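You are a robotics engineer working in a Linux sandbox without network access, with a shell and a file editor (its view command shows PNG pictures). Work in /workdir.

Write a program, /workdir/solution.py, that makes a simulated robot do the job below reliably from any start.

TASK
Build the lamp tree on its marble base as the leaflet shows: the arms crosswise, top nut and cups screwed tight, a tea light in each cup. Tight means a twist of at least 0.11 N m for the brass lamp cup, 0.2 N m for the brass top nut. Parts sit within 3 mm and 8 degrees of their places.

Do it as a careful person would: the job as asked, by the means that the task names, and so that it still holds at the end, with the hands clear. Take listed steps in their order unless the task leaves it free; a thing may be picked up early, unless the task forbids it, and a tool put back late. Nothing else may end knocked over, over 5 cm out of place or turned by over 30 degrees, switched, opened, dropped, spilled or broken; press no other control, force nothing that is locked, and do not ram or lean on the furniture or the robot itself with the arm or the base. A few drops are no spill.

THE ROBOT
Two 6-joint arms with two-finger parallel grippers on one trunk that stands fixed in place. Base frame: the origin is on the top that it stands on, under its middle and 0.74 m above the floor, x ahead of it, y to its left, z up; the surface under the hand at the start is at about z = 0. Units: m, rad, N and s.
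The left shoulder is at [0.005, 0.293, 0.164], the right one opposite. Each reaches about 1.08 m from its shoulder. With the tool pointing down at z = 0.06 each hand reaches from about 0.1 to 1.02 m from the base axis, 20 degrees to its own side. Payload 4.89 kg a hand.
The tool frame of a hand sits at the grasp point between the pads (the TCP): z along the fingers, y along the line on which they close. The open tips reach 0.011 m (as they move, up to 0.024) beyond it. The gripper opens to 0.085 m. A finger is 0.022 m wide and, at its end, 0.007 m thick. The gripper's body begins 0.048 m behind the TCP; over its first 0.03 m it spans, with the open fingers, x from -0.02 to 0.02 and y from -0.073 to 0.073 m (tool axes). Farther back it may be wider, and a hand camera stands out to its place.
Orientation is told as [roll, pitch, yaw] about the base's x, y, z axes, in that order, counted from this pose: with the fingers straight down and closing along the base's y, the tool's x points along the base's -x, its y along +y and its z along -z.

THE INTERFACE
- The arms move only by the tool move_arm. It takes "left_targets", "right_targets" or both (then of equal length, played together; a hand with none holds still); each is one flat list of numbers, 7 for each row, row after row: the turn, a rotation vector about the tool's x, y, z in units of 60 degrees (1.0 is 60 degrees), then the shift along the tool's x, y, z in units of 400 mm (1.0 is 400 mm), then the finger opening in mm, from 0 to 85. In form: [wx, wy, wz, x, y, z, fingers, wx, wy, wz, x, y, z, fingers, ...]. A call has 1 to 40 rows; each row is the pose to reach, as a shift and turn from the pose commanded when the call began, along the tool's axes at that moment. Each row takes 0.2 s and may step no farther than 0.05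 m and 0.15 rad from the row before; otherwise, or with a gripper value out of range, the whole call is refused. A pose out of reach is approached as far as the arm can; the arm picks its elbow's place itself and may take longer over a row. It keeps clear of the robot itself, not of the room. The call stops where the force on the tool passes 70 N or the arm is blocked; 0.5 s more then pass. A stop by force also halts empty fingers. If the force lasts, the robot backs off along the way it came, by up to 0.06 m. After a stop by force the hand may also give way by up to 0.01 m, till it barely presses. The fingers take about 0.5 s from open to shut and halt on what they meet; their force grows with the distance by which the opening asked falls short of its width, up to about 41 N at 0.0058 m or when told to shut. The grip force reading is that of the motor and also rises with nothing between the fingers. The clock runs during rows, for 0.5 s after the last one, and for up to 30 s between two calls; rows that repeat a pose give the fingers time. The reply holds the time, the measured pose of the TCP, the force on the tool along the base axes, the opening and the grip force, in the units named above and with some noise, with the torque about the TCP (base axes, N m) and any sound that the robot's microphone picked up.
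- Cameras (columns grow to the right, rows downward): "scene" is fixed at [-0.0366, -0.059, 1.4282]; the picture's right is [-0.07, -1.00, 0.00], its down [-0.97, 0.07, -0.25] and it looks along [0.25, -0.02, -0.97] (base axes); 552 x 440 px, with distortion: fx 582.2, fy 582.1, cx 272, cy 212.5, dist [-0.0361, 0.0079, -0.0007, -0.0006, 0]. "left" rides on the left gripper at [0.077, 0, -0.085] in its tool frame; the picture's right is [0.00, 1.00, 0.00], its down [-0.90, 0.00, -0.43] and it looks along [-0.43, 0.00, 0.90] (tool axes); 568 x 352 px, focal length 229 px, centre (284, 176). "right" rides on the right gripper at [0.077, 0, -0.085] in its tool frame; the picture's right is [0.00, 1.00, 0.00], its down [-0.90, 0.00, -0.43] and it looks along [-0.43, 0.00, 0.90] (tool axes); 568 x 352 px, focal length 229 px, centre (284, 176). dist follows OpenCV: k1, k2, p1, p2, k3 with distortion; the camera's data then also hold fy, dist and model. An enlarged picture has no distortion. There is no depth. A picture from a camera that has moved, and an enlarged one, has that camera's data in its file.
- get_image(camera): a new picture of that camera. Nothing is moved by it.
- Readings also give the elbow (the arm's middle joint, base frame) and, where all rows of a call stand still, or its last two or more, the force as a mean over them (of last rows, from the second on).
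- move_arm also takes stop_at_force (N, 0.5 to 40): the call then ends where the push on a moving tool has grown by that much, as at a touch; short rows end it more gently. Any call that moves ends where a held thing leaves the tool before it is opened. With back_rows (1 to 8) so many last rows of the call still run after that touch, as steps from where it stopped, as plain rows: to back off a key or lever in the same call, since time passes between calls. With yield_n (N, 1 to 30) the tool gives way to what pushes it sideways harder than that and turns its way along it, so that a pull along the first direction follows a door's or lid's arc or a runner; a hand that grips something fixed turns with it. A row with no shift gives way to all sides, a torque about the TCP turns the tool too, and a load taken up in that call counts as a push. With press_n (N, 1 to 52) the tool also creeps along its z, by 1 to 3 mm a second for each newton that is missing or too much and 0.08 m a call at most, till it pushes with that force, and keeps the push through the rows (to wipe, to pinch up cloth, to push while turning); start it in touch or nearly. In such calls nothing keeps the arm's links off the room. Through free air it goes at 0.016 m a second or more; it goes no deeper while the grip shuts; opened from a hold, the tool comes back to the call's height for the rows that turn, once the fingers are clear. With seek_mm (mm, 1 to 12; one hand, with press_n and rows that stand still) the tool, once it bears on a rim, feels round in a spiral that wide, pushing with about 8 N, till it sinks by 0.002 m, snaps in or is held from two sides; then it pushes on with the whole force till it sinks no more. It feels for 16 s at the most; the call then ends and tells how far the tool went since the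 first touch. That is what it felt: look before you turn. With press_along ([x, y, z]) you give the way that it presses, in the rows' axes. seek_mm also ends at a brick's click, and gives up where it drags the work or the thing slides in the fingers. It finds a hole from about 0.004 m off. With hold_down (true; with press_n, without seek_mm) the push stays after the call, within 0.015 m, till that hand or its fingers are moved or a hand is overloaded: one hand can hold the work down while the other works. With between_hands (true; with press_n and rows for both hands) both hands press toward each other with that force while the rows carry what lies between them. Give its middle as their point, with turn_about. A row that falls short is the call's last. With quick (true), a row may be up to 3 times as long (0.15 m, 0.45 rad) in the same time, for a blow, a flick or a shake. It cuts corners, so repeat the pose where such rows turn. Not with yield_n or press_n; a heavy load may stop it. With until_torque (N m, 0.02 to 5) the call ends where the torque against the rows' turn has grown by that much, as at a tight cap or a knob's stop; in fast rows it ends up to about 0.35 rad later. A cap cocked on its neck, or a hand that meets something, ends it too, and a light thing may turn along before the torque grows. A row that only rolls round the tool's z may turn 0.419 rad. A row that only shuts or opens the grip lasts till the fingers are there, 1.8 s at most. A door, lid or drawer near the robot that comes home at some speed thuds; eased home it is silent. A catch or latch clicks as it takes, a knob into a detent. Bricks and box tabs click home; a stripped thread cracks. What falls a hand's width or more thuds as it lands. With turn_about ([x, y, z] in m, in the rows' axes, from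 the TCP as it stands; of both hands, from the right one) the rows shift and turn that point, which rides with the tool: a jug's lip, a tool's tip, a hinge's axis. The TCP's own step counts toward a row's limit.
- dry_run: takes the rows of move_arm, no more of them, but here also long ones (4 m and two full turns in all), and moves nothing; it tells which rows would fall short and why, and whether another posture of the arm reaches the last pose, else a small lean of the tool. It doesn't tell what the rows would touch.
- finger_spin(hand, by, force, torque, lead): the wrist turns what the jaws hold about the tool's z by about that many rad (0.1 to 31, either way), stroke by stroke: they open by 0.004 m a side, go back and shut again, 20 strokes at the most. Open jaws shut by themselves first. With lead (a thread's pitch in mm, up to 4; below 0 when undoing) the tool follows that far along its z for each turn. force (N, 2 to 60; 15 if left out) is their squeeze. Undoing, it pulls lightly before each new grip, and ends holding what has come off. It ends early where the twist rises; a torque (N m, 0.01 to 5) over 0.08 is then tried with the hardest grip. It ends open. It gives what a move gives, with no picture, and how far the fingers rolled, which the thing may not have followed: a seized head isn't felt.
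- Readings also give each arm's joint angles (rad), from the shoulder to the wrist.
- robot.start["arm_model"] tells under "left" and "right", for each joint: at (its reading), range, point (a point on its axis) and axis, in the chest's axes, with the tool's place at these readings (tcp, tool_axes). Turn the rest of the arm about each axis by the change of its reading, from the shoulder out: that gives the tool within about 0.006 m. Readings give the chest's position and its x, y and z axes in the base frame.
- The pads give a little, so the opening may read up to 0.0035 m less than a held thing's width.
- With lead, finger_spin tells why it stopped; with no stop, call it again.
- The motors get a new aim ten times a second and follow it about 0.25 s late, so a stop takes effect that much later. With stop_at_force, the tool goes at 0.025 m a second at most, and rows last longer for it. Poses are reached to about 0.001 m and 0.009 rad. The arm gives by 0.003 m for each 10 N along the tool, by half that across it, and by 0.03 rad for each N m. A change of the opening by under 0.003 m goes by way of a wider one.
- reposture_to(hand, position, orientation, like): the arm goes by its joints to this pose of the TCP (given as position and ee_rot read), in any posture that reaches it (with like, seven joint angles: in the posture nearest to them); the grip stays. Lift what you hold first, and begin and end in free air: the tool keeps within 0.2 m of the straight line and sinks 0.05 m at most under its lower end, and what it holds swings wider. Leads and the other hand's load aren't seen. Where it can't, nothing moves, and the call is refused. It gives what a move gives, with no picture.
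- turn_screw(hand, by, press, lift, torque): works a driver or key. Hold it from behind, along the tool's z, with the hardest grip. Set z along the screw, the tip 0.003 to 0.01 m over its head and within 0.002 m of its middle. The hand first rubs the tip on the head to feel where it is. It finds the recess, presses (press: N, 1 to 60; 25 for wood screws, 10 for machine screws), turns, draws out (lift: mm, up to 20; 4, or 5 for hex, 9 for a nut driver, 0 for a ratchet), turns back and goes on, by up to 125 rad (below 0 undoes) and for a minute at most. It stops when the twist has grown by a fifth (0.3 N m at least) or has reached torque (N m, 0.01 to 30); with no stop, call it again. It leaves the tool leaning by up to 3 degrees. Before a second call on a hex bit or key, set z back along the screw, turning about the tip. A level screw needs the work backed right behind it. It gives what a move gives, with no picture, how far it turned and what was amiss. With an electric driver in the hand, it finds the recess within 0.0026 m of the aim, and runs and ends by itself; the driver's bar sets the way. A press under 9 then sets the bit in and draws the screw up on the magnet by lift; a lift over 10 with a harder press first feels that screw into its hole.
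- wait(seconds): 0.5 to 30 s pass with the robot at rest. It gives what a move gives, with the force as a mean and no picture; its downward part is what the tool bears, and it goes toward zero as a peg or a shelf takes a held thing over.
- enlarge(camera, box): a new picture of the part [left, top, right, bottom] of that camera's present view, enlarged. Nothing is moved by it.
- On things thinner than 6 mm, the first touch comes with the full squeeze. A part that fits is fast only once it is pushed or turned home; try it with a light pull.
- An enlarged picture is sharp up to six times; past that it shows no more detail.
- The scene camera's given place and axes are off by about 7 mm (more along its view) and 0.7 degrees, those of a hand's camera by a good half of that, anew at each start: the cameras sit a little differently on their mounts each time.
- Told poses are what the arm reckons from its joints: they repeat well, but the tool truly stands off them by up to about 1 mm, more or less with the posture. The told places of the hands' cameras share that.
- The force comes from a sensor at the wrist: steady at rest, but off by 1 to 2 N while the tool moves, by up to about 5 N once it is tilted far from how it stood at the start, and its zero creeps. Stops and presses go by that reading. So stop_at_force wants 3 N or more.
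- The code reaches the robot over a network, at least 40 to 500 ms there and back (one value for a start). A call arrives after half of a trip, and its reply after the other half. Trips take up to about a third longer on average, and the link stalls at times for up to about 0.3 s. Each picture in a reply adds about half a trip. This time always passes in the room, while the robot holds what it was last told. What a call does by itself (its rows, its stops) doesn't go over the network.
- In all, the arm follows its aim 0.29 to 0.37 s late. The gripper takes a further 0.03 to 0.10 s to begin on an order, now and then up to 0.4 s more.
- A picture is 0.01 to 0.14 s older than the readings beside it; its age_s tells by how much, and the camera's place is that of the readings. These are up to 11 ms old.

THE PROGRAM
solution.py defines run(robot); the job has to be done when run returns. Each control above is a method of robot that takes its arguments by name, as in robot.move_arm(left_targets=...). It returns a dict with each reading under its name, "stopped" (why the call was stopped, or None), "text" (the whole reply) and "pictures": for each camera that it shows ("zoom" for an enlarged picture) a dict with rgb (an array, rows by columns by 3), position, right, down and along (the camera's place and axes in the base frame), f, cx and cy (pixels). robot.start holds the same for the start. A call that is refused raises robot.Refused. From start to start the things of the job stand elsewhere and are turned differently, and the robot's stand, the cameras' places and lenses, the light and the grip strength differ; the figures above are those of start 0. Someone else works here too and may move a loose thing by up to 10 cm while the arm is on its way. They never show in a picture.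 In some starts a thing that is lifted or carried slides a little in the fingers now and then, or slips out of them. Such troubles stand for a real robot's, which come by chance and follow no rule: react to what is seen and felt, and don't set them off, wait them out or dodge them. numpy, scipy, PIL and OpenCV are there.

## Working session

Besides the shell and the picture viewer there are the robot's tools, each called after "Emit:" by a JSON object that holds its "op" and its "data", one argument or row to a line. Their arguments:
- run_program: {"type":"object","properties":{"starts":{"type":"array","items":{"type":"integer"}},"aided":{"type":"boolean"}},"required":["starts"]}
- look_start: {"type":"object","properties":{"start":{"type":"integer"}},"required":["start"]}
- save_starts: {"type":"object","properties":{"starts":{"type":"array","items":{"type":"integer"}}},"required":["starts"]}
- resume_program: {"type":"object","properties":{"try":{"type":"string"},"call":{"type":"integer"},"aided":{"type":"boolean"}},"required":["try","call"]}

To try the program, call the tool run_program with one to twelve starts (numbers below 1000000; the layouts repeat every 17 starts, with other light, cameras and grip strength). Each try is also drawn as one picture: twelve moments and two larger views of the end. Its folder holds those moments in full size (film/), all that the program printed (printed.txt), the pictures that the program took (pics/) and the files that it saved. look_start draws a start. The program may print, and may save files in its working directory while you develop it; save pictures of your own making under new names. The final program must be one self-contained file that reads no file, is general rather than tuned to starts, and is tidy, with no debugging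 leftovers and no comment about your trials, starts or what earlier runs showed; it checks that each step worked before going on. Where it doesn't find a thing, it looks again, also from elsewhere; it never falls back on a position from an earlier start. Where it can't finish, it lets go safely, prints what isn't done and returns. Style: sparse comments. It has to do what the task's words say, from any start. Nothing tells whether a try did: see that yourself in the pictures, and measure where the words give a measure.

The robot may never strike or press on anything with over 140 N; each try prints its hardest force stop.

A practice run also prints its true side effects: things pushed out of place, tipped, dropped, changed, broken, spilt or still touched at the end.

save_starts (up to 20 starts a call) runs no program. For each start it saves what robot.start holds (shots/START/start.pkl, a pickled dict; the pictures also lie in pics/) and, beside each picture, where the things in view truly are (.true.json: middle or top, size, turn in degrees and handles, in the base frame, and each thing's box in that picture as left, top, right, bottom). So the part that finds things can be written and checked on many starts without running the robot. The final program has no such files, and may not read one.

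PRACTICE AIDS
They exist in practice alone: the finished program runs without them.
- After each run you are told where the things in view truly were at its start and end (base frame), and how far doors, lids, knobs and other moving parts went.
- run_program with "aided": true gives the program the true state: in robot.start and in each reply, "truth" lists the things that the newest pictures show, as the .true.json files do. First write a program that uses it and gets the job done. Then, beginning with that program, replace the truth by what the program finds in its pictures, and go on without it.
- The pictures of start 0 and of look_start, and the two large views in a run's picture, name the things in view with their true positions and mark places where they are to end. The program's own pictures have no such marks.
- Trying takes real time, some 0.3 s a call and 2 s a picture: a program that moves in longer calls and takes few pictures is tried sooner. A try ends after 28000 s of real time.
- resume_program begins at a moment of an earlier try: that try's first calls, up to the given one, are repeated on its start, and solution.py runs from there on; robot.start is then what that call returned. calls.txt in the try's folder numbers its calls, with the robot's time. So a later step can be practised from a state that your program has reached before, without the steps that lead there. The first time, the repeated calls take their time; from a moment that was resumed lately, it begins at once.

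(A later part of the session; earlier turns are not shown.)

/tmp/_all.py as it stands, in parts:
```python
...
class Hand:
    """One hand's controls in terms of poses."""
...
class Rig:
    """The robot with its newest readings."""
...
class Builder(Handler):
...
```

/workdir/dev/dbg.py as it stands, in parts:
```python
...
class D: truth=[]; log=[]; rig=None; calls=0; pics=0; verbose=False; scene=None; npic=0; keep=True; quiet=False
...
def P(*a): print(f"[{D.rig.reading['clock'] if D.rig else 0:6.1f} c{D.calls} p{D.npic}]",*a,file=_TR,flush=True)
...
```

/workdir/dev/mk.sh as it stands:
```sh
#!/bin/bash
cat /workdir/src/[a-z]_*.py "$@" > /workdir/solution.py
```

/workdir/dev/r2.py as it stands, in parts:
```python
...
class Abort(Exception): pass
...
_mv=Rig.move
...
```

Emit:
{"op": "run_program", "data": {
  "starts": [34,35,36,37,38,39,40,41,42,43,44,45]
}}

```text
start 34: the program ran to its end; ended at 2424 s after 1745 calls; force stops 0; side effects: none; picture: runs/027_start34/film.png
truly, at the start (base frame, m): marble lamp base middle [0.24, 0.041, 0.084], turned 9.0 degrees; red bead middle [0.455, -0.113, 0.02], turned -78.0 degrees; long lamp arm middle [0.466, 0.266, 0.012], turned -96.0 degrees; tea light middle [0.325, -0.443, 0.009], turned -79.0 degrees; tea light middle [0.291, -0.11, 0.009], turned -174.0 degrees; green bead middle [0.407, 0.076, 0.028], turned 136.0 degrees; short lamp arm middle [0.33, 0.224, 0.012], turned 8.0 degrees; tea light middle [0.531, -0.337, 0.009], turned 42.0 degrees; tea light middle [0.413, -0.194, 0.009], turned 24.0 degrees; brass lamp cup middle [0.408, -0.399, 0.012], turned 79.0 degrees; brass lamp cup middle [0.273, -0.2, 0.012], turned 55.0 degrees; brass lamp cup middle [0.297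, -0.286, 0.012], turned 93.0 degrees; brass lamp cup middle [0.404, -0.026, 0.012], turned 145.0 degrees; brass top nut middle [0.493, 0.067, 0.023], turned -28.0 degrees; lamp tree leaflet middle [0.635, 0.0, 0.133], turned -90.0 degrees
truly, at the end (base frame, m): marble lamp base middle [0.226, 0.05, 0.084], turned -9.0 degrees; red bead middle [0.227, 0.05, 0.052], turned -98.0 degrees; long lamp arm middle [0.227, 0.05, 0.083], turned -103.0 degrees; tea light middle [0.161, 0.066, 0.178], turned -79.0 degrees; tea light middle [0.204, -0.047, 0.109], turned -159.0 degrees; green bead middle [0.226, 0.051, 0.114], turned 99.0 degrees; short lamp arm middle [0.226, 0.05, 0.153], turned -14.0 degrees; tea light middle [0.292, 0.034, 0.178], turned 41.0 degrees; tea light middle [0.249, 0.148, 0.109], turned 24.0 degrees; brass lamp cup middle [0.16, 0.066, 0.168], turned -3.0 degrees; brass lamp cup middle [0.293, 0.035, 0.168], turned 62.0 degrees; brass lamp cup middle [0.248, 0.148, 0.099], turned 62.0 degrees; brass lamp cup middle [0.205, -0.047, 0.099], turned 23.0 degrees; brass top nut middle [0.226, 0.05, 0.18], turned 175.0 degrees
the fingers missed the short arm; trying again
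the top nut turns without getting tight; trying again
the top nut is tight but not down on its seat; trying again
The lamp tree is finished.

start 35: the program ran to its end; ended at 2108 s after 1255 calls; force stops 0; side effects: none; picture: runs/027_start35/film.png
truly, at the start (base frame, m): marble lamp base middle [0.301, -0.02, 0.084], turned -96.0 degrees; red bead middle [0.139, 0.029, 0.02], turned -112.0 degrees; long lamp arm middle [0.453, 0.25, 0.012], turned -76.0 degrees; tea light middle [0.232, -0.402, 0.009], turned 67.0 degrees; tea light middle [0.445, -0.087, 0.009], turned -162.0 degrees; green bead middle [0.351, 0.141, 0.028], turned -21.0 degrees; short lamp arm middle [0.266, 0.233, 0.012], turned -110.0 degrees; tea light middle [0.457, -0.187, 0.009], turned 4.0 degrees; tea light middle [0.255, -0.308, 0.009], turned 85.0 degrees; brass lamp cup middle [0.337, -0.152, 0.012], turned -27.0 degrees; brass lamp cup middle [0.35, -0.228, 0.012], turned 75.0 degrees; brass lamp cup middle [0.099, -0.145, 0.012], turned -132.0 degrees; brass lamp cup middle [0.18, -0.188, 0.012], turned -25.0 degrees; brass top nut middle [0.228, 0.092, 0.023], turned 157.0 degrees; lamp tree leaflet middle [0.626, -0.002, 0.133], turned -89.0 degrees
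truly, at the end (base frame, m): marble lamp base middle [0.3, -0.02, 0.084], turned -96.0 degrees; red bead middle [0.301, -0.02, 0.052], turned -114.0 degrees; long lamp arm middle [0.3, -0.02, 0.083], turned -99.0 degrees; tea light middle [0.233, -0.008, 0.178], turned 67.0 degrees; tea light middle [0.285, -0.118, 0.109], turned -162.0 degrees; green bead middle [0.3, -0.021, 0.114], turned -23.0 degrees; short lamp arm middle [0.3, -0.02, 0.153], turned 170.0 degrees; tea light middle [0.316, 0.078, 0.109], turned 13.0 degrees; tea light middle [0.368, -0.031, 0.178], turned 84.0 degrees; brass lamp cup middle [0.317, 0.079, 0.099], turned -65.0 degrees; brass lamp cup middle [0.284, -0.119, 0.099], turned 178.0 degrees; brass lamp cup middle [0.233, -0.008, 0.168], turned 168.0 degrees; brass lamp cup middle [0.367, -0.031, 0.168], turned -9.0 degrees; brass top nut middle [0.3, -0.02, 0.18], turned 139.0 degrees
The lamp tree is finished.

start 36: the program ran to its end; ended at 1852 s after 1203 calls; force stops 0; side effects: none; picture: runs/027_start36/film.png
truly, at the start (base frame, m): marble lamp base middle [0.325, 0.099, 0.084], turned 84.0 degrees; red bead middle [0.226, 0.249, 0.02], turned -152.0 degrees; long lamp arm middle [0.484, 0.169, 0.012], turned 80.0 degrees; tea light middle [0.411, -0.132, 0.009], turned 49.0 degrees; green bead middle [0.161, 0.115, 0.028], turned 15.0 degrees; short lamp arm middle [0.406, 0.379, 0.012], turned 6.0 degrees; tea light middle [0.463, -0.353, 0.009], turned 35.0 degrees; tea light middle [0.355, -0.012, 0.009], turned -17.0 degrees; brass lamp cup middle [0.251, -0.287, 0.012], turned -111.0 degrees; brass lamp cup middle [0.263, -0.033, 0.012], turned 146.0 degrees; brass lamp cup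 middle [0.314, -0.146, 0.012], turned 90.0 degrees; brass lamp cup middle [0.42, -0.215, 0.012], turned -95.0 degrees; brass top nut middle [0.306, 0.223, 0.023], turned 140.0 degrees; lamp tree leaflet middle [0.634, 0.001, 0.133], turned -90.0 degrees; painted pine box middle [0.423, 0.5, 0.013], turned -88.0 degrees; painted swivel lid middle [0.423, 0.588, 0.03], turned to 130.0 degrees (shut 0.0, open 135.0)
truly, at the end (base frame, m): marble lamp base middle [0.324, 0.101, 0.084], turned 82.0 degrees; red bead middle [0.324, 0.101, 0.052], turned -156.0 degrees; long lamp arm middle [0.324, 0.101, 0.083], turned 79.0 degrees; tea light middle [0.305, 0.002, 0.109], turned 49.0 degrees; tea light middle [0.343, 0.199, 0.109], turned -154.0 degrees; green bead middle [0.325, 0.102, 0.114], turned 9.0 degrees; short lamp arm middle [0.324, 0.101, 0.153], turned -12.0 degrees; tea light middle [0.39, 0.087, 0.178], turned 34.0 degrees; tea light middle [0.258, 0.115, 0.178], turned -10.0 degrees; brass lamp cup middle [0.39, 0.087, 0.168], turned -150.0 degrees; brass lamp cup middle [0.257, 0.115, 0.168], turned -88.0 degrees; brass lamp cup middle [0.343, 0.199, 0.099], turned -145.0 degrees; brass lamp cup middle [0.305, 0.003, 0.099], turned -31.0 degrees; brass top nut middle [0.324, 0.101, 0.18], turned 118.0 degrees
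truly, parts that move: painted swivel lid turns from 0 (shut) to 135 (open) degrees: 130 at the start, 130 to 130 on the way, 130 at the end
The lamp tree is finished.

start 37: the program ran to its end; ended at 1734 s after 1139 calls; force stops 0; side effects: none; picture: runs/027_start37/film.png
truly, at the start (base frame, m): marble lamp base middle [0.37, -0.012, 0.084], turned -85.0 degrees; red bead middle [0.244, 0.389, 0.02], turned 87.0 degrees; long lamp arm middle [0.449, 0.276, 0.012], turned -83.0 degrees; tea light middle [0.21, -0.029, 0.009], turned -54.0 degrees; tea light middle [0.449, -0.219, 0.009], turned -62.0 degrees; green bead middle [0.139, 0.147, 0.028], turned 142.0 degrees; short lamp arm middle [0.323, 0.312, 0.012], turned -109.0 degrees; tea light middle [0.434, -0.128, 0.009], turned -2.0 degrees; tea light middle [0.087, -0.266, 0.009], turned -129.0 degrees; brass lamp cup middle [0.241, -0.169, 0.012], turned -104.0 degrees; brass lamp cup middle [0.337, -0.14, 0.012], turned 40.0 degrees; brass lamp cup middle [0.302, -0.337, 0.012], turned 154.0 degrees; brass lamp cup middle [0.487, 0.004, 0.012], turned 17.0 degrees; brass top nut middle [0.312, 0.107, 0.023], turned 44.0 degrees; lamp tree leaflet middle [0.635, 0.0, 0.133], turned -90.0 degrees; painted pine box middle [0.423, 0.5, 0.013], turned -88.0 degrees
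truly, at the end (base frame, m): marble lamp base middle [0.37, -0.012, 0.084], turned -85.0 degrees; red bead middle [0.37, -0.011, 0.052], turned 85.0 degrees; long lamp arm middle [0.37, -0.012, 0.083], turned 2.0 degrees; tea light middle [0.371, -0.079, 0.178], turned -53.0 degrees; tea light middle [0.27, -0.014, 0.109], turned -62.0 degrees; green bead middle [0.37, -0.011, 0.114], turned 139.0 degrees; short lamp arm middle [0.37, -0.012, 0.153], turned -89.0 degrees; tea light middle [0.47, -0.009, 0.109], turned 20.0 degrees; tea light middle [0.369, 0.056, 0.178], turned -121.0 degrees; brass lamp cup middle [0.47, -0.009, 0.099], turned 151.0 degrees; brass lamp cup middle [0.371, -0.08, 0.168], turned 27.0 degrees; brass lamp cup middle [0.27, -0.014, 0.099], turned 168.0 degrees; brass lamp cup middle [0.368, 0.056, 0.168], turned -155.0 degrees; brass top nut middle [0.37, -0.012, 0.18], turned -71.0 degrees
truly, parts that move: painted swivel lid turns from 0 (shut) to 135 (open) degrees: 130 at the start, 130 to 130 on the way, 130 at the end
The lamp tree is finished.

start 38: the program ran to its end; ended at 1954 s after 1379 calls; force stops 0; side effects: none; picture: runs/027_start38/film.png
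truly, at the start (base frame, m): marble lamp base middle [0.183, -0.039, 0.084], turned 167.0 degrees; red bead middle [0.392, 0.095, 0.02], turned 93.0 degrees; long lamp arm middle [0.479, 0.16, 0.012], turned -87.0 degrees; tea light middle [0.316, -0.261, 0.009], turned -171.0 degrees; green bead middle [0.244, 0.153, 0.028], turned -100.0 degrees; short lamp arm middle [0.363, 0.243, 0.012], turned -98.0 degrees; tea light middle [0.303, -0.096, 0.009], turned 42.0 degrees; tea light middle [0.415, -0.28, 0.009], turned 95.0 degrees; brass lamp cup middle [0.4, -0.06, 0.012], turned 95.0 degrees; brass lamp cup middle [0.598, -0.292, 0.012], turned 68.0 degrees; brass lamp cup middle [0.321, 0.025, 0.012], turned 86.0 degrees; brass lamp cup middle [0.348, -0.366, 0.012], turned 141.0 degrees; brass top nut middle [0.121, 0.16, 0.023], turned 27.0 degrees; lamp tree leaflet middle [0.635, 0.0, 0.133], turned -90.0 degrees
truly, at the end (base frame, m): marble lamp base middle [0.182, -0.04, 0.084], turned 168.0 degrees; red bead middle [0.181, -0.039, 0.052], turned 106.0 degrees; long lamp arm middle [0.182, -0.04, 0.083], turned -105.0 degrees; tea light middle [0.155, -0.136, 0.109], turned 107.0 degrees; tea light middle [0.117, -0.021, 0.178], turned -142.0 degrees; green bead middle [0.181, -0.039, 0.114], turned -103.0 degrees; short lamp arm middle [0.182, -0.04, 0.153], turned -16.0 degrees; tea light middle [0.247, -0.058, 0.178], turned 42.0 degrees; tea light middle [0.208, 0.057, 0.109], turned 110.0 degrees; brass lamp cup middle [0.208, 0.057, 0.099], turned 140.0 degrees; brass lamp cup middle [0.247, -0.058, 0.168], turned 52.0 degrees; brass lamp cup middle [0.155, -0.136, 0.099], turned 18.0 degrees; brass lamp cup middle [0.116, -0.021, 0.168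], turned 126.0 degrees; brass top nut middle [0.182, -0.04, 0.18], turned 116.0 degrees
The lamp tree is finished.

start 39: the program ran to its end; ended at 1639 s after 1128 calls; force stops 0; side effects: none; picture: runs/027_start39/film.png
truly, at the start (base frame, m): marble lamp base middle [0.278, 0.026, 0.084], turned 91.0 degrees; red bead middle [0.146, 0.096, 0.02], turned 6.0 degrees; long lamp arm middle [0.447, 0.188, 0.012], turned 98.0 degrees; tea light middle [0.082, -0.095, 0.009], turned -25.0 degrees; tea light middle [0.18, -0.236, 0.009], turned -104.0 degrees; green bead middle [0.397, -0.072, 0.028], turned 120.0 degrees; short lamp arm middle [0.36, 0.243, 0.012], turned 87.0 degrees; tea light middle [0.449, -0.287, 0.009], turned 37.0 degrees; tea light middle [0.228, -0.125, 0.009], turned 81.0 degrees; brass lamp cup middle [0.369, -0.285, 0.012], turned 166.0 degrees; brass lamp cup middle [0.595, -0.338, 0.012], turned -69.0 degrees; brass lamp cup middle [0.351, -0.149, 0.012], turned 129.0 degrees; brass lamp cup middle [0.254, -0.209, 0.012], turned -81.0 degrees; brass top nut middle [0.294, 0.297, 0.023], turned -116.0 degrees; lamp tree leaflet middle [0.632, -0.001, 0.133], turned -89.0 degrees
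truly, at the end (base frame, m): marble lamp base middle [0.278, 0.026, 0.084], turned 91.0 degrees; red bead middle [0.278, 0.026, 0.052], turned 1.0 degrees; long lamp arm middle [0.278, 0.026, 0.083], turned 88.0 degrees; tea light middle [0.346, 0.022, 0.178], turned -24.0 degrees; tea light middle [0.211, 0.029, 0.178], turned -102.0 degrees; green bead middle [0.278, 0.026, 0.114], turned 116.0 degrees; short lamp arm middle [0.278, 0.026, 0.153], turned -3.0 degrees; tea light middle [0.274, -0.074, 0.109], turned 37.0 degrees; tea light middle [0.283, 0.126, 0.109], turned 103.0 degrees; brass lamp cup middle [0.275, -0.074, 0.099], turned -119.0 degrees; brass lamp cup middle [0.346, 0.022, 0.168], turned -100.0 degrees; brass lamp cup middle [0.282, 0.126, 0.099], turned -96.0 degrees; brass lamp cup middle [0.211, 0.029, 0.168], turned -80.0 degrees; brass top nut middle [0.278, 0.026, 0.18], turned -145.0 degrees
The lamp tree is finished.

start 40: the program ran to its end; ended at 1664 s after 1121 calls; force stops 0; side effects: none; picture: runs/027_start40/film.png
truly, at the start (base frame, m): marble lamp base middle [0.347, 0.045, 0.084], turned 76.0 degrees; red bead middle [0.331, -0.115, 0.02], turned -108.0 degrees; long lamp arm middle [0.418, 0.307, 0.012], turned 92.0 degrees; tea light middle [0.337, -0.359, 0.009], turned -117.0 degrees; tea light middle [0.215, -0.102, 0.009], turned -43.0 degrees; green bead middle [0.193, 0.254, 0.028], turned 68.0 degrees; short lamp arm middle [0.329, 0.237, 0.012], turned 67.0 degrees; tea light middle [0.137, -0.197, 0.009], turned 172.0 degrees; tea light middle [0.357, -0.217, 0.009], turned 124.0 degrees; brass lamp cup middle [0.222, -0.182, 0.012], turned 165.0 degrees; brass lamp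 cup middle [0.221, -0.35, 0.012], turned 61.0 degrees; brass lamp cup middle [0.201, 0.106, 0.012], turned -144.0 degrees; brass lamp cup middle [0.276, -0.259, 0.012], turned 147.0 degrees; brass top nut middle [0.222, 0.168, 0.023], turned 90.0 degrees; lamp tree leaflet middle [0.585, 0.0, 0.133], turned -90.0 degrees
truly, at the end (base frame, m): marble lamp base middle [0.346, 0.045, 0.084], turned 76.0 degrees; red bead middle [0.345, 0.046, 0.052], turned -110.0 degrees; long lamp arm middle [0.346, 0.045, 0.083], turned 73.0 degrees; tea light middle [0.41, 0.025, 0.178], turned -117.0 degrees; tea light middle [0.374, 0.141, 0.109], turned -27.0 degrees; green bead middle [0.346, 0.045, 0.114], turned 64.0 degrees; short lamp arm middle [0.346, 0.045, 0.153], turned -18.0 degrees; tea light middle [0.28, 0.066, 0.178], turned 173.0 degrees; tea light middle [0.317, -0.05, 0.109], turned 124.0 degrees; brass lamp cup middle [0.374, 0.141, 0.099], turned 120.0 degrees; brass lamp cup middle [0.281, 0.066, 0.168], turned 0.0 degrees; brass lamp cup middle [0.41, 0.024, 0.168], turned 176.0 degrees; brass lamp cup middle [0.317, -0.05, 0.099], turned -154.0 degrees; brass top nut middle [0.346, 0.045, 0.18], turned 32.0 degrees
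The lamp tree is finished.

start 41: the program ran to its end; ended at 1963 s after 1203 calls; force stops 0; side effects: none; picture: runs/027_start41/film.png
truly, at the start (base frame, m): marble lamp base middle [0.256, -0.063, 0.084], turned 79.0 degrees; red bead middle [0.184, 0.127, 0.02], turned 4.0 degrees; long lamp arm middle [0.289, 0.311, 0.012], turned 10.0 degrees; tea light middle [0.106, -0.279, 0.009], turned 143.0 degrees; tea light middle [0.271, -0.205, 0.009], turned -126.0 degrees; green bead middle [0.282, 0.132, 0.028], turned -100.0 degrees; short lamp arm middle [0.357, 0.143, 0.012], turned 93.0 degrees; tea light middle [0.396, -0.13, 0.009], turned -53.0 degrees; tea light middle [0.332, -0.282, 0.009], turned 81.0 degrees; brass lamp cup middle [0.479, -0.052, 0.012], turned -150.0 degrees; brass lamp cup middle [0.226, -0.307, 0.012], turned 44.0 degrees; brass lamp cup middle [0.373, -0.044, 0.012], turned -2.0 degrees; brass lamp cup middle [0.366, -0.47, 0.012], turned -24.0 degrees; brass top nut middle [0.487, 0.22, 0.023], turned 63.0 degrees; lamp tree leaflet middle [0.635, -0.05, 0.133], turned -90.0 degrees
truly, at the end (base frame, m): marble lamp base middle [0.255, -0.063, 0.084], turned 79.0 degrees; red bead middle [0.255, -0.063, 0.052], turned 25.0 degrees; long lamp arm middle [0.255, -0.063, 0.083], turned 76.0 degrees; tea light middle [0.19, -0.045, 0.178], turned 137.0 degrees; tea light middle [0.321, -0.081, 0.178], turned -127.0 degrees; green bead middle [0.254, -0.063, 0.114], turned -103.0 degrees; short lamp arm middle [0.255, -0.063, 0.153], turned 165.0 degrees; tea light middle [0.23, -0.16, 0.109], turned -53.0 degrees; tea light middle [0.28, 0.033, 0.109], turned 74.0 degrees; brass lamp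 cup middle [0.23, -0.16, 0.099], turned -111.0 degrees; brass lamp cup middle [0.28, 0.034, 0.099], turned -14.0 degrees; brass lamp cup middle [0.321, -0.081, 0.168], turned -55.0 degrees; brass lamp cup middle [0.189, -0.045, 0.168], turned -107.0 degrees; brass top nut middle [0.255, -0.063, 0.18], turned -49.0 degrees
the short arm slipped out of the fingers; trying again
the fingers missed the cup; trying again
The lamp tree is finished.

start 42: the program ran to its end; ended at 2295 s after 1193 calls; force stops 0; side effects: none; picture: runs/027_start42/film.png
truly, at the start (base frame, m): marble lamp base middle [0.281, -0.019, 0.084], turned -54.0 degrees; red bead middle [0.14, 0.134, 0.02], turned -137.0 degrees; long lamp arm middle [0.409, 0.159, 0.012], turned -86.0 degrees; tea light middle [0.233, -0.363, 0.009], turned 130.0 degrees; tea light middle [0.133, -0.202, 0.009], turned 156.0 degrees; green bead middle [0.063, 0.222, 0.028], turned -23.0 degrees; short lamp arm middle [0.319, 0.223, 0.012], turned -77.0 degrees; tea light middle [0.525, -0.348, 0.009], turned 115.0 degrees; tea light middle [0.42, -0.048, 0.009], turned 41.0 degrees; brass lamp cup middle [0.121, 0.031, 0.012], turned 126.0 degrees; brass lamp cup middle [0.397, -0.196, 0.012], turned 120.0 degrees; brass lamp cup middle [0.353, -0.383, 0.012], turned 7.0 degrees; brass lamp cup middle [0.36, -0.275, 0.012], turned 173.0 degrees; brass top nut middle [0.212, 0.361, 0.023], turned 115.0 degrees; lamp tree leaflet middle [0.583, -0.084, 0.133], turned -91.0 degrees
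truly, at the end (base frame, m): marble lamp base middle [0.281, -0.019, 0.084], turned -54.0 degrees; red bead middle [0.281, -0.019, 0.052], turned -138.0 degrees; long lamp arm middle [0.281, -0.019, 0.083], turned 33.0 degrees; tea light middle [0.317, -0.077, 0.178], turned 131.0 degrees; tea light middle [0.365, 0.035, 0.109], turned 156.0 degrees; green bead middle [0.281, -0.02, 0.114], turned -28.0 degrees; short lamp arm middle [0.281, -0.019, 0.153], turned -58.0 degrees; tea light middle [0.245, 0.039, 0.178], turned 78.0 degrees; tea light middle [0.197, -0.073, 0.109], turned 41.0 degrees; brass lamp cup middle [0.245, 0.039, 0.168], turned -159.0 degrees; brass lamp cup middle [0.365, 0.035, 0.099], turned 112.0 degrees; brass lamp cup middle [0.197, -0.073, 0.099], turned 28.0 degrees; brass lamp cup middle [0.317, -0.077, 0.168], turned 97.0 degrees; brass top nut middle [0.281, -0.019, 0.18], turned 96.0 degrees
The lamp tree is finished.

start 43: the program ran to its end; ended at 5718 s after 4429 calls; force stops 0; side effects: none; picture: runs/027_start43/film.png
truly, at the start (base frame, m): marble lamp base middle [0.22, -0.019, 0.084], turned 172.0 degrees; red bead middle [0.204, 0.16, 0.02], turned -179.0 degrees; long lamp arm middle [0.476, 0.252, 0.012], turned -94.0 degrees; tea light middle [0.377, -0.306, 0.009], turned 173.0 degrees; tea light middle [0.483, -0.194, 0.009], turned -167.0 degrees; green bead middle [0.184, 0.373, 0.028], turned -123.0 degrees; short lamp arm middle [0.353, 0.15, 0.012], turned 179.0 degrees; tea light middle [0.161, -0.242, 0.009], turned 8.0 degrees; tea light middle [0.27, -0.139, 0.009], turned 65.0 degrees; brass lamp cup middle [0.343, -0.07, 0.012], turned -67.0 degrees; brass lamp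 cup middle [0.431, -0.103, 0.012], turned 85.0 degrees; brass lamp cup middle [0.471, -0.001, 0.012], turned 92.0 degrees; brass lamp cup middle [0.357, -0.214, 0.012], turned 106.0 degrees; brass top nut middle [0.119, 0.09, 0.023], turned -156.0 degrees; lamp tree leaflet middle [0.635, 0.0, 0.133], turned -90.0 degrees
truly, at the end (base frame, m): marble lamp base middle [0.213, -0.064, 0.084], turned 92.0 degrees; red bead middle [0.213, -0.063, 0.052], turned 98.0 degrees; long lamp arm middle [0.213, -0.064, 0.083], turned -92.0 degrees; tea light middle [0.216, 0.037, 0.109], turned -158.0 degrees; tea light middle [0.21, -0.163, 0.109], turned -129.0 degrees; green bead middle [0.213, -0.064, 0.114], turned 151.0 degrees; short lamp arm middle [0.213, -0.064, 0.153], turned 178.0 degrees; tea light middle [0.144, -0.061, 0.178], turned 8.0 degrees; tea light middle [0.281, -0.066, 0.178], turned 150.0 degrees; brass lamp cup middle [0.145, -0.061, 0.168], turned 99.0 degrees; brass lamp cup middle [0.21, -0.164, 0.099], turned -4.0 degrees; brass lamp cup middle [0.216, 0.036, 0.099], turned 159.0 degrees; brass lamp cup middle [0.281, -0.066, 0.168], turned 102.0 degrees; brass top nut middle [0.213, -0.064, 0.18], turned 106.0 degrees
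truly, parts that move: painted swivel lid turns from 0 (shut) to 135 (open) degrees: 130 at the start, 130 to 130 on the way, 130 at the end
the top nut turns without getting tight; trying again
the top nut turns without getting tight; trying again
the hand was stopped at the top nut; trying again
the top nut turns without getting tight; trying again
the hand was stopped at the top nut; trying again
the top nut turns without getting tight; trying again
The lamp tree is finished.

start 44: the program ran to its end; ended at 2019 s after 1207 calls; force stops 0; side effects: none; picture: runs/027_start44/film.png
truly, at the start (base frame, m): marble lamp base middle [0.239, 0.007, 0.084], turned -112.0 degrees; red bead middle [0.418, -0.027, 0.02], turned 12.0 degrees; long lamp arm middle [0.46, 0.226, 0.012], turned -83.0 degrees; tea light middle [0.179, -0.316, 0.009], turned -105.0 degrees; tea light middle [0.493, -0.33, 0.009], turned 153.0 degrees; green bead middle [0.281, 0.393, 0.028], turned 65.0 degrees; short lamp arm middle [0.356, 0.274, 0.012], turned -87.0 degrees; tea light middle [0.348, -0.401, 0.009], turned -25.0 degrees; tea light middle [0.327, -0.181, 0.009], turned 109.0 degrees; brass lamp cup middle [0.253, -0.192, 0.012], turned 12.0 degrees; brass lamp cup middle [0.473, -0.197, 0.012], turned -91.0 degrees; brass lamp cup middle [0.098, -0.173, 0.012], turned -95.0 degrees; brass lamp cup middle [0.403, 0.065, 0.012], turned 170.0 degrees; brass top nut middle [0.298, 0.257, 0.023], turned -170.0 degrees; lamp tree leaflet middle [0.615, -0.018, 0.133], turned -88.0 degrees; painted pine box middle [0.423, 0.5, 0.013], turned -88.0 degrees
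truly, at the end (base frame, m): marble lamp base middle [0.239, 0.008, 0.084], turned -112.0 degrees; red bead middle [0.238, 0.007, 0.052], turned 17.0 degrees; long lamp arm middle [0.239, 0.008, 0.083], turned -26.0 degrees; tea light middle [0.208, -0.053, 0.178], turned -135.0 degrees; tea light middle [0.148, 0.051, 0.109], turned 153.0 degrees; green bead middle [0.239, 0.008, 0.114], turned 60.0 degrees; short lamp arm middle [0.239, 0.008, 0.153], turned -116.0 degrees; tea light middle [0.269, 0.069, 0.178], turned -26.0 degrees; tea light middle [0.328, -0.036, 0.109], turned 109.0 degrees; brass lamp cup middle [0.269, 0.069, 0.168], turned -4.0 degrees; brass lamp cup middle [0.149, 0.051, 0.099], turned -100.0 degrees; brass lamp cup middle [0.208, -0.053, 0.168], turned 167.0 degrees; brass lamp cup middle [0.329, -0.036, 0.099], turned 109.0 degrees; brass top nut middle [0.239, 0.008, 0.18], turned 178.0 degrees
the top nut slipped out of the fingers; trying again
The lamp tree is finished.

start 45: the program ran to its end; ended at 1824 s after 1190 calls; force stops 0; side effects: none; picture: runs/027_start45/film.png
truly, at the start (base frame, m): marble lamp base middle [0.249, 0.012, 0.084], turned -93.0 degrees; red bead middle [0.337, 0.182, 0.02], turned -78.0 degrees; long lamp arm middle [0.091, 0.157, 0.012], turned -72.0 degrees; tea light middle [0.312, -0.343, 0.009], turned 11.0 degrees; tea light middle [0.153, -0.099, 0.009], turned -87.0 degrees; green bead middle [0.101, -0.042, 0.028], turned -83.0 degrees; short lamp arm middle [0.433, 0.338, 0.012], turned -108.0 degrees; tea light middle [0.444, -0.253, 0.009], turned 145.0 degrees; tea light middle [0.067, -0.285, 0.009], turned 1.0 degrees; brass lamp cup middle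 [0.276, -0.249, 0.012], turned -53.0 degrees; brass lamp cup middle [0.192, -0.277, 0.012], turned 1.0 degrees; brass lamp cup middle [0.364, 0.049, 0.012], turned -69.0 degrees; brass lamp cup middle [0.28, -0.159, 0.012], turned 144.0 degrees; brass top nut middle [0.177, 0.265, 0.023], turned 99.0 degrees; lamp tree leaflet middle [0.519, 0.019, 0.133], turned -88.0 degrees
truly, at the end (base frame, m): marble lamp base middle [0.249, 0.012, 0.084], turned -92.0 degrees; red bead middle [0.249, 0.012, 0.052], turned -78.0 degrees; long lamp arm middle [0.249, 0.012, 0.083], turned -6.0 degrees; tea light middle [0.149, 0.023, 0.109], turned 11.0 degrees; tea light middle [0.348, 0.002, 0.109], turned -94.0 degrees; green bead middle [0.248, 0.012, 0.114], turned -90.0 degrees; short lamp arm middle [0.249, 0.012, 0.153], turned -97.0 degrees; tea light middle [0.257, 0.08, 0.178], turned 152.0 degrees; tea light middle [0.241, -0.055, 0.178], turned -119.0 degrees; brass lamp cup middle [0.149, 0.023, 0.099], turned -46.0 degrees; brass lamp cup middle [0.257, 0.08, 0.168], turned -120.0 degrees; brass lamp cup middle [0.241, -0.055, 0.168], turned 122.0 degrees; brass lamp cup middle [0.348, 0.002, 0.099], turned 30.0 degrees; brass top nut middle [0.249, 0.012, 0.18], turned 103.0 degrees
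the top nut slipped out of the fingers; trying again
The lamp tree is finished.
```

View /workdir/runs/027_start43/film.png

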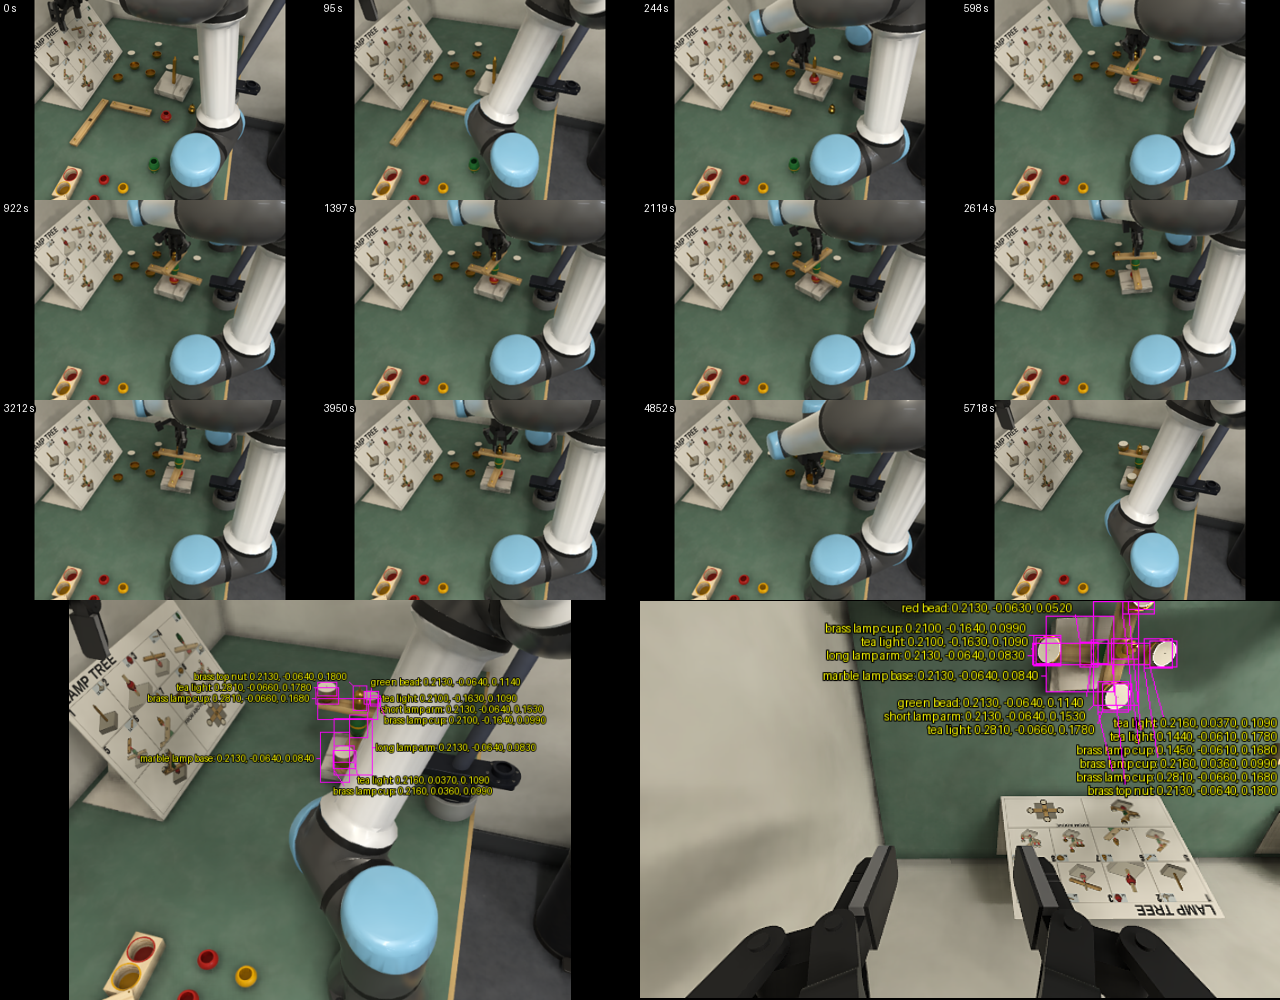

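```bash
cd /workdir; cp solution.py /tmp/solution_027.py; cat runs/027_start43/printed.txt; ls runs/027_start43 runs/027_start43/film; ls runs/027_start43/pics | wc -l; grep -n -E "enlarge|get_image" runs/027_start34/calls.txt | awk '{printf "%s:%s ", $1,$2}' | cut -c1-2500
```

```text
the top nut turns without getting tight; trying again
the top nut turns without getting tight; trying again
the hand was stopped at the top nut; trying again
the top nut turns without getting tight; trying again
the hand was stopped at the top nut; trying again
the top nut turns without getting tight; trying again
The lamp tree is finished.
runs/027_start43:
calls.txt
film
film.png
pics
printed.txt
solution.py

runs/027_start43/film:
00_0s.png
01_95s.png
02_244s.png
03_598s.png
04_922s.png
05_1397s.png
06_2119s.png
07_2614s.png
08_3212s.png
09_3950s.png
10_4852s.png
11_5718s.png
346
5:5:6.9 6:6:7.4 10:10:12.5 15:15:22.5 18:18:27.9 21:21:33.3 28:28:46.7 31:31:51.4 35:35:57.8 39:39:64.9 40:40:65.1 41:41:65.4 42:42:65.8 43:43:66.1 44:44:66.4 45:45:66.8 46:46:67.2 47:47:67.5 48:48:67.9 49:49:68.2 50:50:68.5 51:51:68.8 52:52:69.2 53:53:69.5 54:54:69.7 55:55:70.0 59:59:75.2 60:60:75.4 61:61:75.8 62:62:76.2 67:67:85.6 70:70:88.7 79:79:102.2 83:83:106.6 86:86:109.0 89:89:111.5 107:107:143.3 113:113:154.5 116:116:157.6 126:126:172.2 129:129:175.1 132:132:177.6 135:135:180.1 153:153:214.0 158:158:220.6 161:161:223.7 171:171:239.4 174:174:242.4 177:177:245.0 180:180:247.6 194:194:271.6 200:200:281.3 203:203:284.4 215:215:317.8 216:216:317.9 222:222:331.6 225:225:334.6 241:241:355.6 245:245:360.4 248:248:362.7 251:251:365.3 265:265:386.8 270:270:393.0 273:273:396.2 283:283:416.0 287:287:420.6 290:290:423.1 293:293:425.6 304:304:443.2 685:685:951.6 688:688:954.5 804:804:1087.3 809:809:1093.1 810:810:1093.6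 811:811:1094.3 814:814:1097.9 817:817:1101.2 984:984:1277.7 990:990:1285.3 993:993:1288.5 1002:1002:1305.7 1006:1006:1310.3 1009:1009:1312.7 1013:1013:1318.5 1024:1024:1336.8 1077:1077:1433.8 1084:1084:1450.9 1087:1087:1454.0 1103:1103:1484.2 1107:1107:1488.9 1110:1110:1491.4 1114:1114:1495.2 1125:1125:1511.2 1225:1225:1656.0 1235:1235:1678.9 1238:1238:1682.1 1245:1245:1694.1 1248:1248:1697.4 1261:1261:1722.4 1264:1264:1725.6 1274:1274:1743.2 1277:1277:1746.3 1280:1280:1748.8 1283:1283:1751.5 1297:1297:1770.9 1384:1384:1900.0 1390:1390:1908.5 1394:1394:1913.3 1403:1403:1927.8 1406:1406:1931.0 1420:1420:1952.2 1423:1423:1955.3 1433:1433:1973.9 1437:1437:1977.7 1442:1442:1982.0 1445:1445:1984.6 1456:1456:2000.4 1549:1549:2137.5 1556:1556:2151.7 1559:1559:2154.9 1568:1568:2170.3 1571:1571:2173.2 1574:1574:2175.6 1577:1577:2178.0 1587:1587:2192.8 1592:1592:2199.5 1595:1595:2202.7 1607:1607:2223.4 1610:1610:2226.8 1613:1613:2229.3 1616:1616:2232.0 1624:1624:2244.2 1631:1631:2255.8 1635:1635:2260.8 1645:1645:2280.4 1648:1648:2283.5 1651:1651:2286.1 1654:1654:2288.6 1664:1664:2303.2 1670:1670:2311.7 1673:1673:2314.9 1685:1685:2335.6 1688:1688:2338.9 1698:1698:2356.2 1702:1702:2360.6 1718:1718:2386.5 1722:1722:2391.3 1725:1725:2394.2 1728:1728:2397.3 1740:1740:2413.6 
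```

```bash
cd /workdir && cat > dev/e12.py <<'E'
def mv(s,a):
    if s.reading['clock']>900: raise Abort()
    return _mv(s,a)
Rig.move=mv
_tw2=Hand.twist
def tw2(s,angle,axis,lead=0.0,step=0.14,**o):
    r=_tw2(s,angle,axis,lead,step,**o)
    if lead and D.scene.tree[-1].kind=='top nut':
        for t in D.rig.robot.get_image(camera='scene').get('truth',[])+D.rig.robot.get_image(camera=s.name).get('truth',[]):
            if t['name'] in('brass top nut','marble lamp base'): P('      T',t['name'],t['centre'],t['tilt'],t['yaw'])
    return r
Hand.twist=tw2
_in=Builder.install
def ins(s,seat):
    if seat.kind=='cup': raise Abort()
    return _in(s,seat)
Builder.install=ins
E
dev/mk.sh dev/dbg.py dev/r2.py dev/e12.py
```

```text
(no output)
```

Emit:
{"op": "run_program", "data": {
  "starts": [34,43],
  "aided": true
}}

```text
start 34: the program ran to its end; ended at 862 s after 644 calls; force stops 0; side effects: none; picture: runs/028_start34/film.png
truly, at the start (base frame, m): marble lamp base middle [0.24, 0.041, 0.084], turned 9.0 degrees; red bead middle [0.455, -0.113, 0.02], turned -78.0 degrees; long lamp arm middle [0.466, 0.266, 0.012], turned -96.0 degrees; tea light middle [0.325, -0.443, 0.009], turned -79.0 degrees; tea light middle [0.291, -0.11, 0.009], turned -174.0 degrees; green bead middle [0.407, 0.076, 0.028], turned 136.0 degrees; short lamp arm middle [0.33, 0.224, 0.012], turned 8.0 degrees; tea light middle [0.531, -0.337, 0.009], turned 42.0 degrees; tea light middle [0.413, -0.194, 0.009], turned 24.0 degrees; brass lamp cup middle [0.408, -0.399, 0.012], turned 79.0 degrees; brass lamp cup middle [0.273, -0.2, 0.012], turned 55.0 degrees; brass lamp cup middle [0.297, -0.286, 0.012], turned 93.0 degrees; brass lamp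 cup middle [0.404, -0.026, 0.012], turned 145.0 degrees; brass top nut middle [0.493, 0.067, 0.023], turned -28.0 degrees; lamp tree leaflet middle [0.635, 0.0, 0.133], turned -90.0 degrees
truly, at the end (base frame, m): marble lamp base middle [0.24, 0.041, 0.084], turned 8.0 degrees; red bead middle [0.24, 0.041, 0.052], turned -79.0 degrees; long lamp arm middle [0.24, 0.041, 0.083], turned -83.0 degrees; tea light middle [0.291, -0.11, 0.009], turned -174.0 degrees; green bead middle [0.24, 0.04, 0.114], turned 117.0 degrees; short lamp arm middle [0.24, 0.041, 0.153], turned 4.0 degrees; tea light middle [0.531, -0.337, 0.009], turned 42.0 degrees; tea light middle [0.413, -0.194, 0.009], turned 24.0 degrees; brass lamp cup middle [0.408, -0.399, 0.012], turned 79.0 degrees; brass lamp cup middle [0.273, -0.2, 0.012], turned 55.0 degrees; brass lamp cup middle [0.297, -0.286, 0.012], turned 93.0 degrees; brass lamp cup middle [0.404, -0.026, 0.012], turned 145.0 degrees; brass top nut middle [0.24, 0.041, 0.18], turned -164.0 degrees; lamp tree leaflet middle [0.635, 0.0, 0.133], turned -90.0 degrees
solution.py", line 2048, in build
    cups = [self.install(on_stud(arm, side)) for arm, side in product(arms, (-1, 1))]
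            ~~~~~~~~~~~~^^^^^^^^^^^^^^^^^^^^
  File "solution.py", line 2218, in ins
    if seat.kind=='cup': raise Abort()
                         ^^^^^^^^^^^^^
<run_path>.Abort

clock 862.0

start 43: the program ran to its end; ended at 900 s after 661 calls; force stops 0; side effects: lamp finial is still touched; picture: runs/028_start43/film.png
truly, at the start (base frame, m): marble lamp base middle [0.22, -0.019, 0.084], turned 172.0 degrees; red bead middle [0.204, 0.16, 0.02], turned -179.0 degrees; long lamp arm middle [0.476, 0.252, 0.012], turned -94.0 degrees; tea light middle [0.377, -0.306, 0.009], turned 173.0 degrees; tea light middle [0.483, -0.194, 0.009], turned -167.0 degrees; green bead middle [0.184, 0.373, 0.028], turned -123.0 degrees; short lamp arm middle [0.353, 0.15, 0.012], turned 179.0 degrees; tea light middle [0.161, -0.242, 0.009], turned 8.0 degrees; tea light middle [0.27, -0.139, 0.009], turned 65.0 degrees; brass lamp cup middle [0.343, -0.07, 0.012], turned -67.0 degrees; brass lamp cup middle [0.431, -0.103, 0.012], turned 85.0 degrees; brass lamp cup middle [0.471, -0.001, 0.012], turned 92.0 degrees; brass lamp cup middle [0.357, -0.214, 0.012], turned 106.0 degrees; brass top nut middle [0.119, 0.09, 0.023], turned -156.0 degrees; lamp tree leaflet middle [0.635, 0.0, 0.133], turned -90.0 degrees
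truly, at the end (base frame, m): marble lamp base middle [0.22, -0.019, 0.084], turned 172.0 degrees; red bead middle [0.22, -0.019, 0.052], turned 178.0 degrees; long lamp arm middle [0.22, -0.019, 0.083], turned -10.0 degrees; tea light middle [0.377, -0.306, 0.009], turned 173.0 degrees; tea light middle [0.483, -0.194, 0.009], turned -167.0 degrees; green bead middle [0.22, -0.019, 0.114], turned -126.0 degrees; short lamp arm middle [0.22, -0.019, 0.153], turned -102.0 degrees; tea light middle [0.161, -0.242, 0.009], turned 8.0 degrees; tea light middle [0.27, -0.139, 0.009], turned 65.0 degrees; brass lamp cup middle [0.343, -0.07, 0.012], turned -67.0 degrees; brass lamp cup middle [0.431, -0.103, 0.012], turned 85.0 degrees; brass lamp cup middle [0.471, -0.001, 0.012], turned 92.0 degrees; brass lamp cup middle [0.357, -0.214, 0.012], turned 106.0 degrees; brass top nut middle [0.22, -0.019, 0.18], turned 53.0 degrees; lamp tree leaflet middle [0.635, 0.0, 0.133], turned -90.0 degrees
truly, parts that move: painted swivel lid turns from 0 (shut) to 135 (open) degrees: 130 at the start, 130 to 130 on the way, 130 at the end
^^^^^^^^^^^^^^^^^^^^^^^
  File "solution.py", line 921, in send
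    stopped = self.rig.move({self.name + "_targets": np.ravel(rows).tolist(), **options})
  File "solution.py", line 2205, in mv
    if s.reading['clock']>900: raise Abort()
                               ^^^^^^^^^^^^^
<run_path>.Abort

clock 900.1
```

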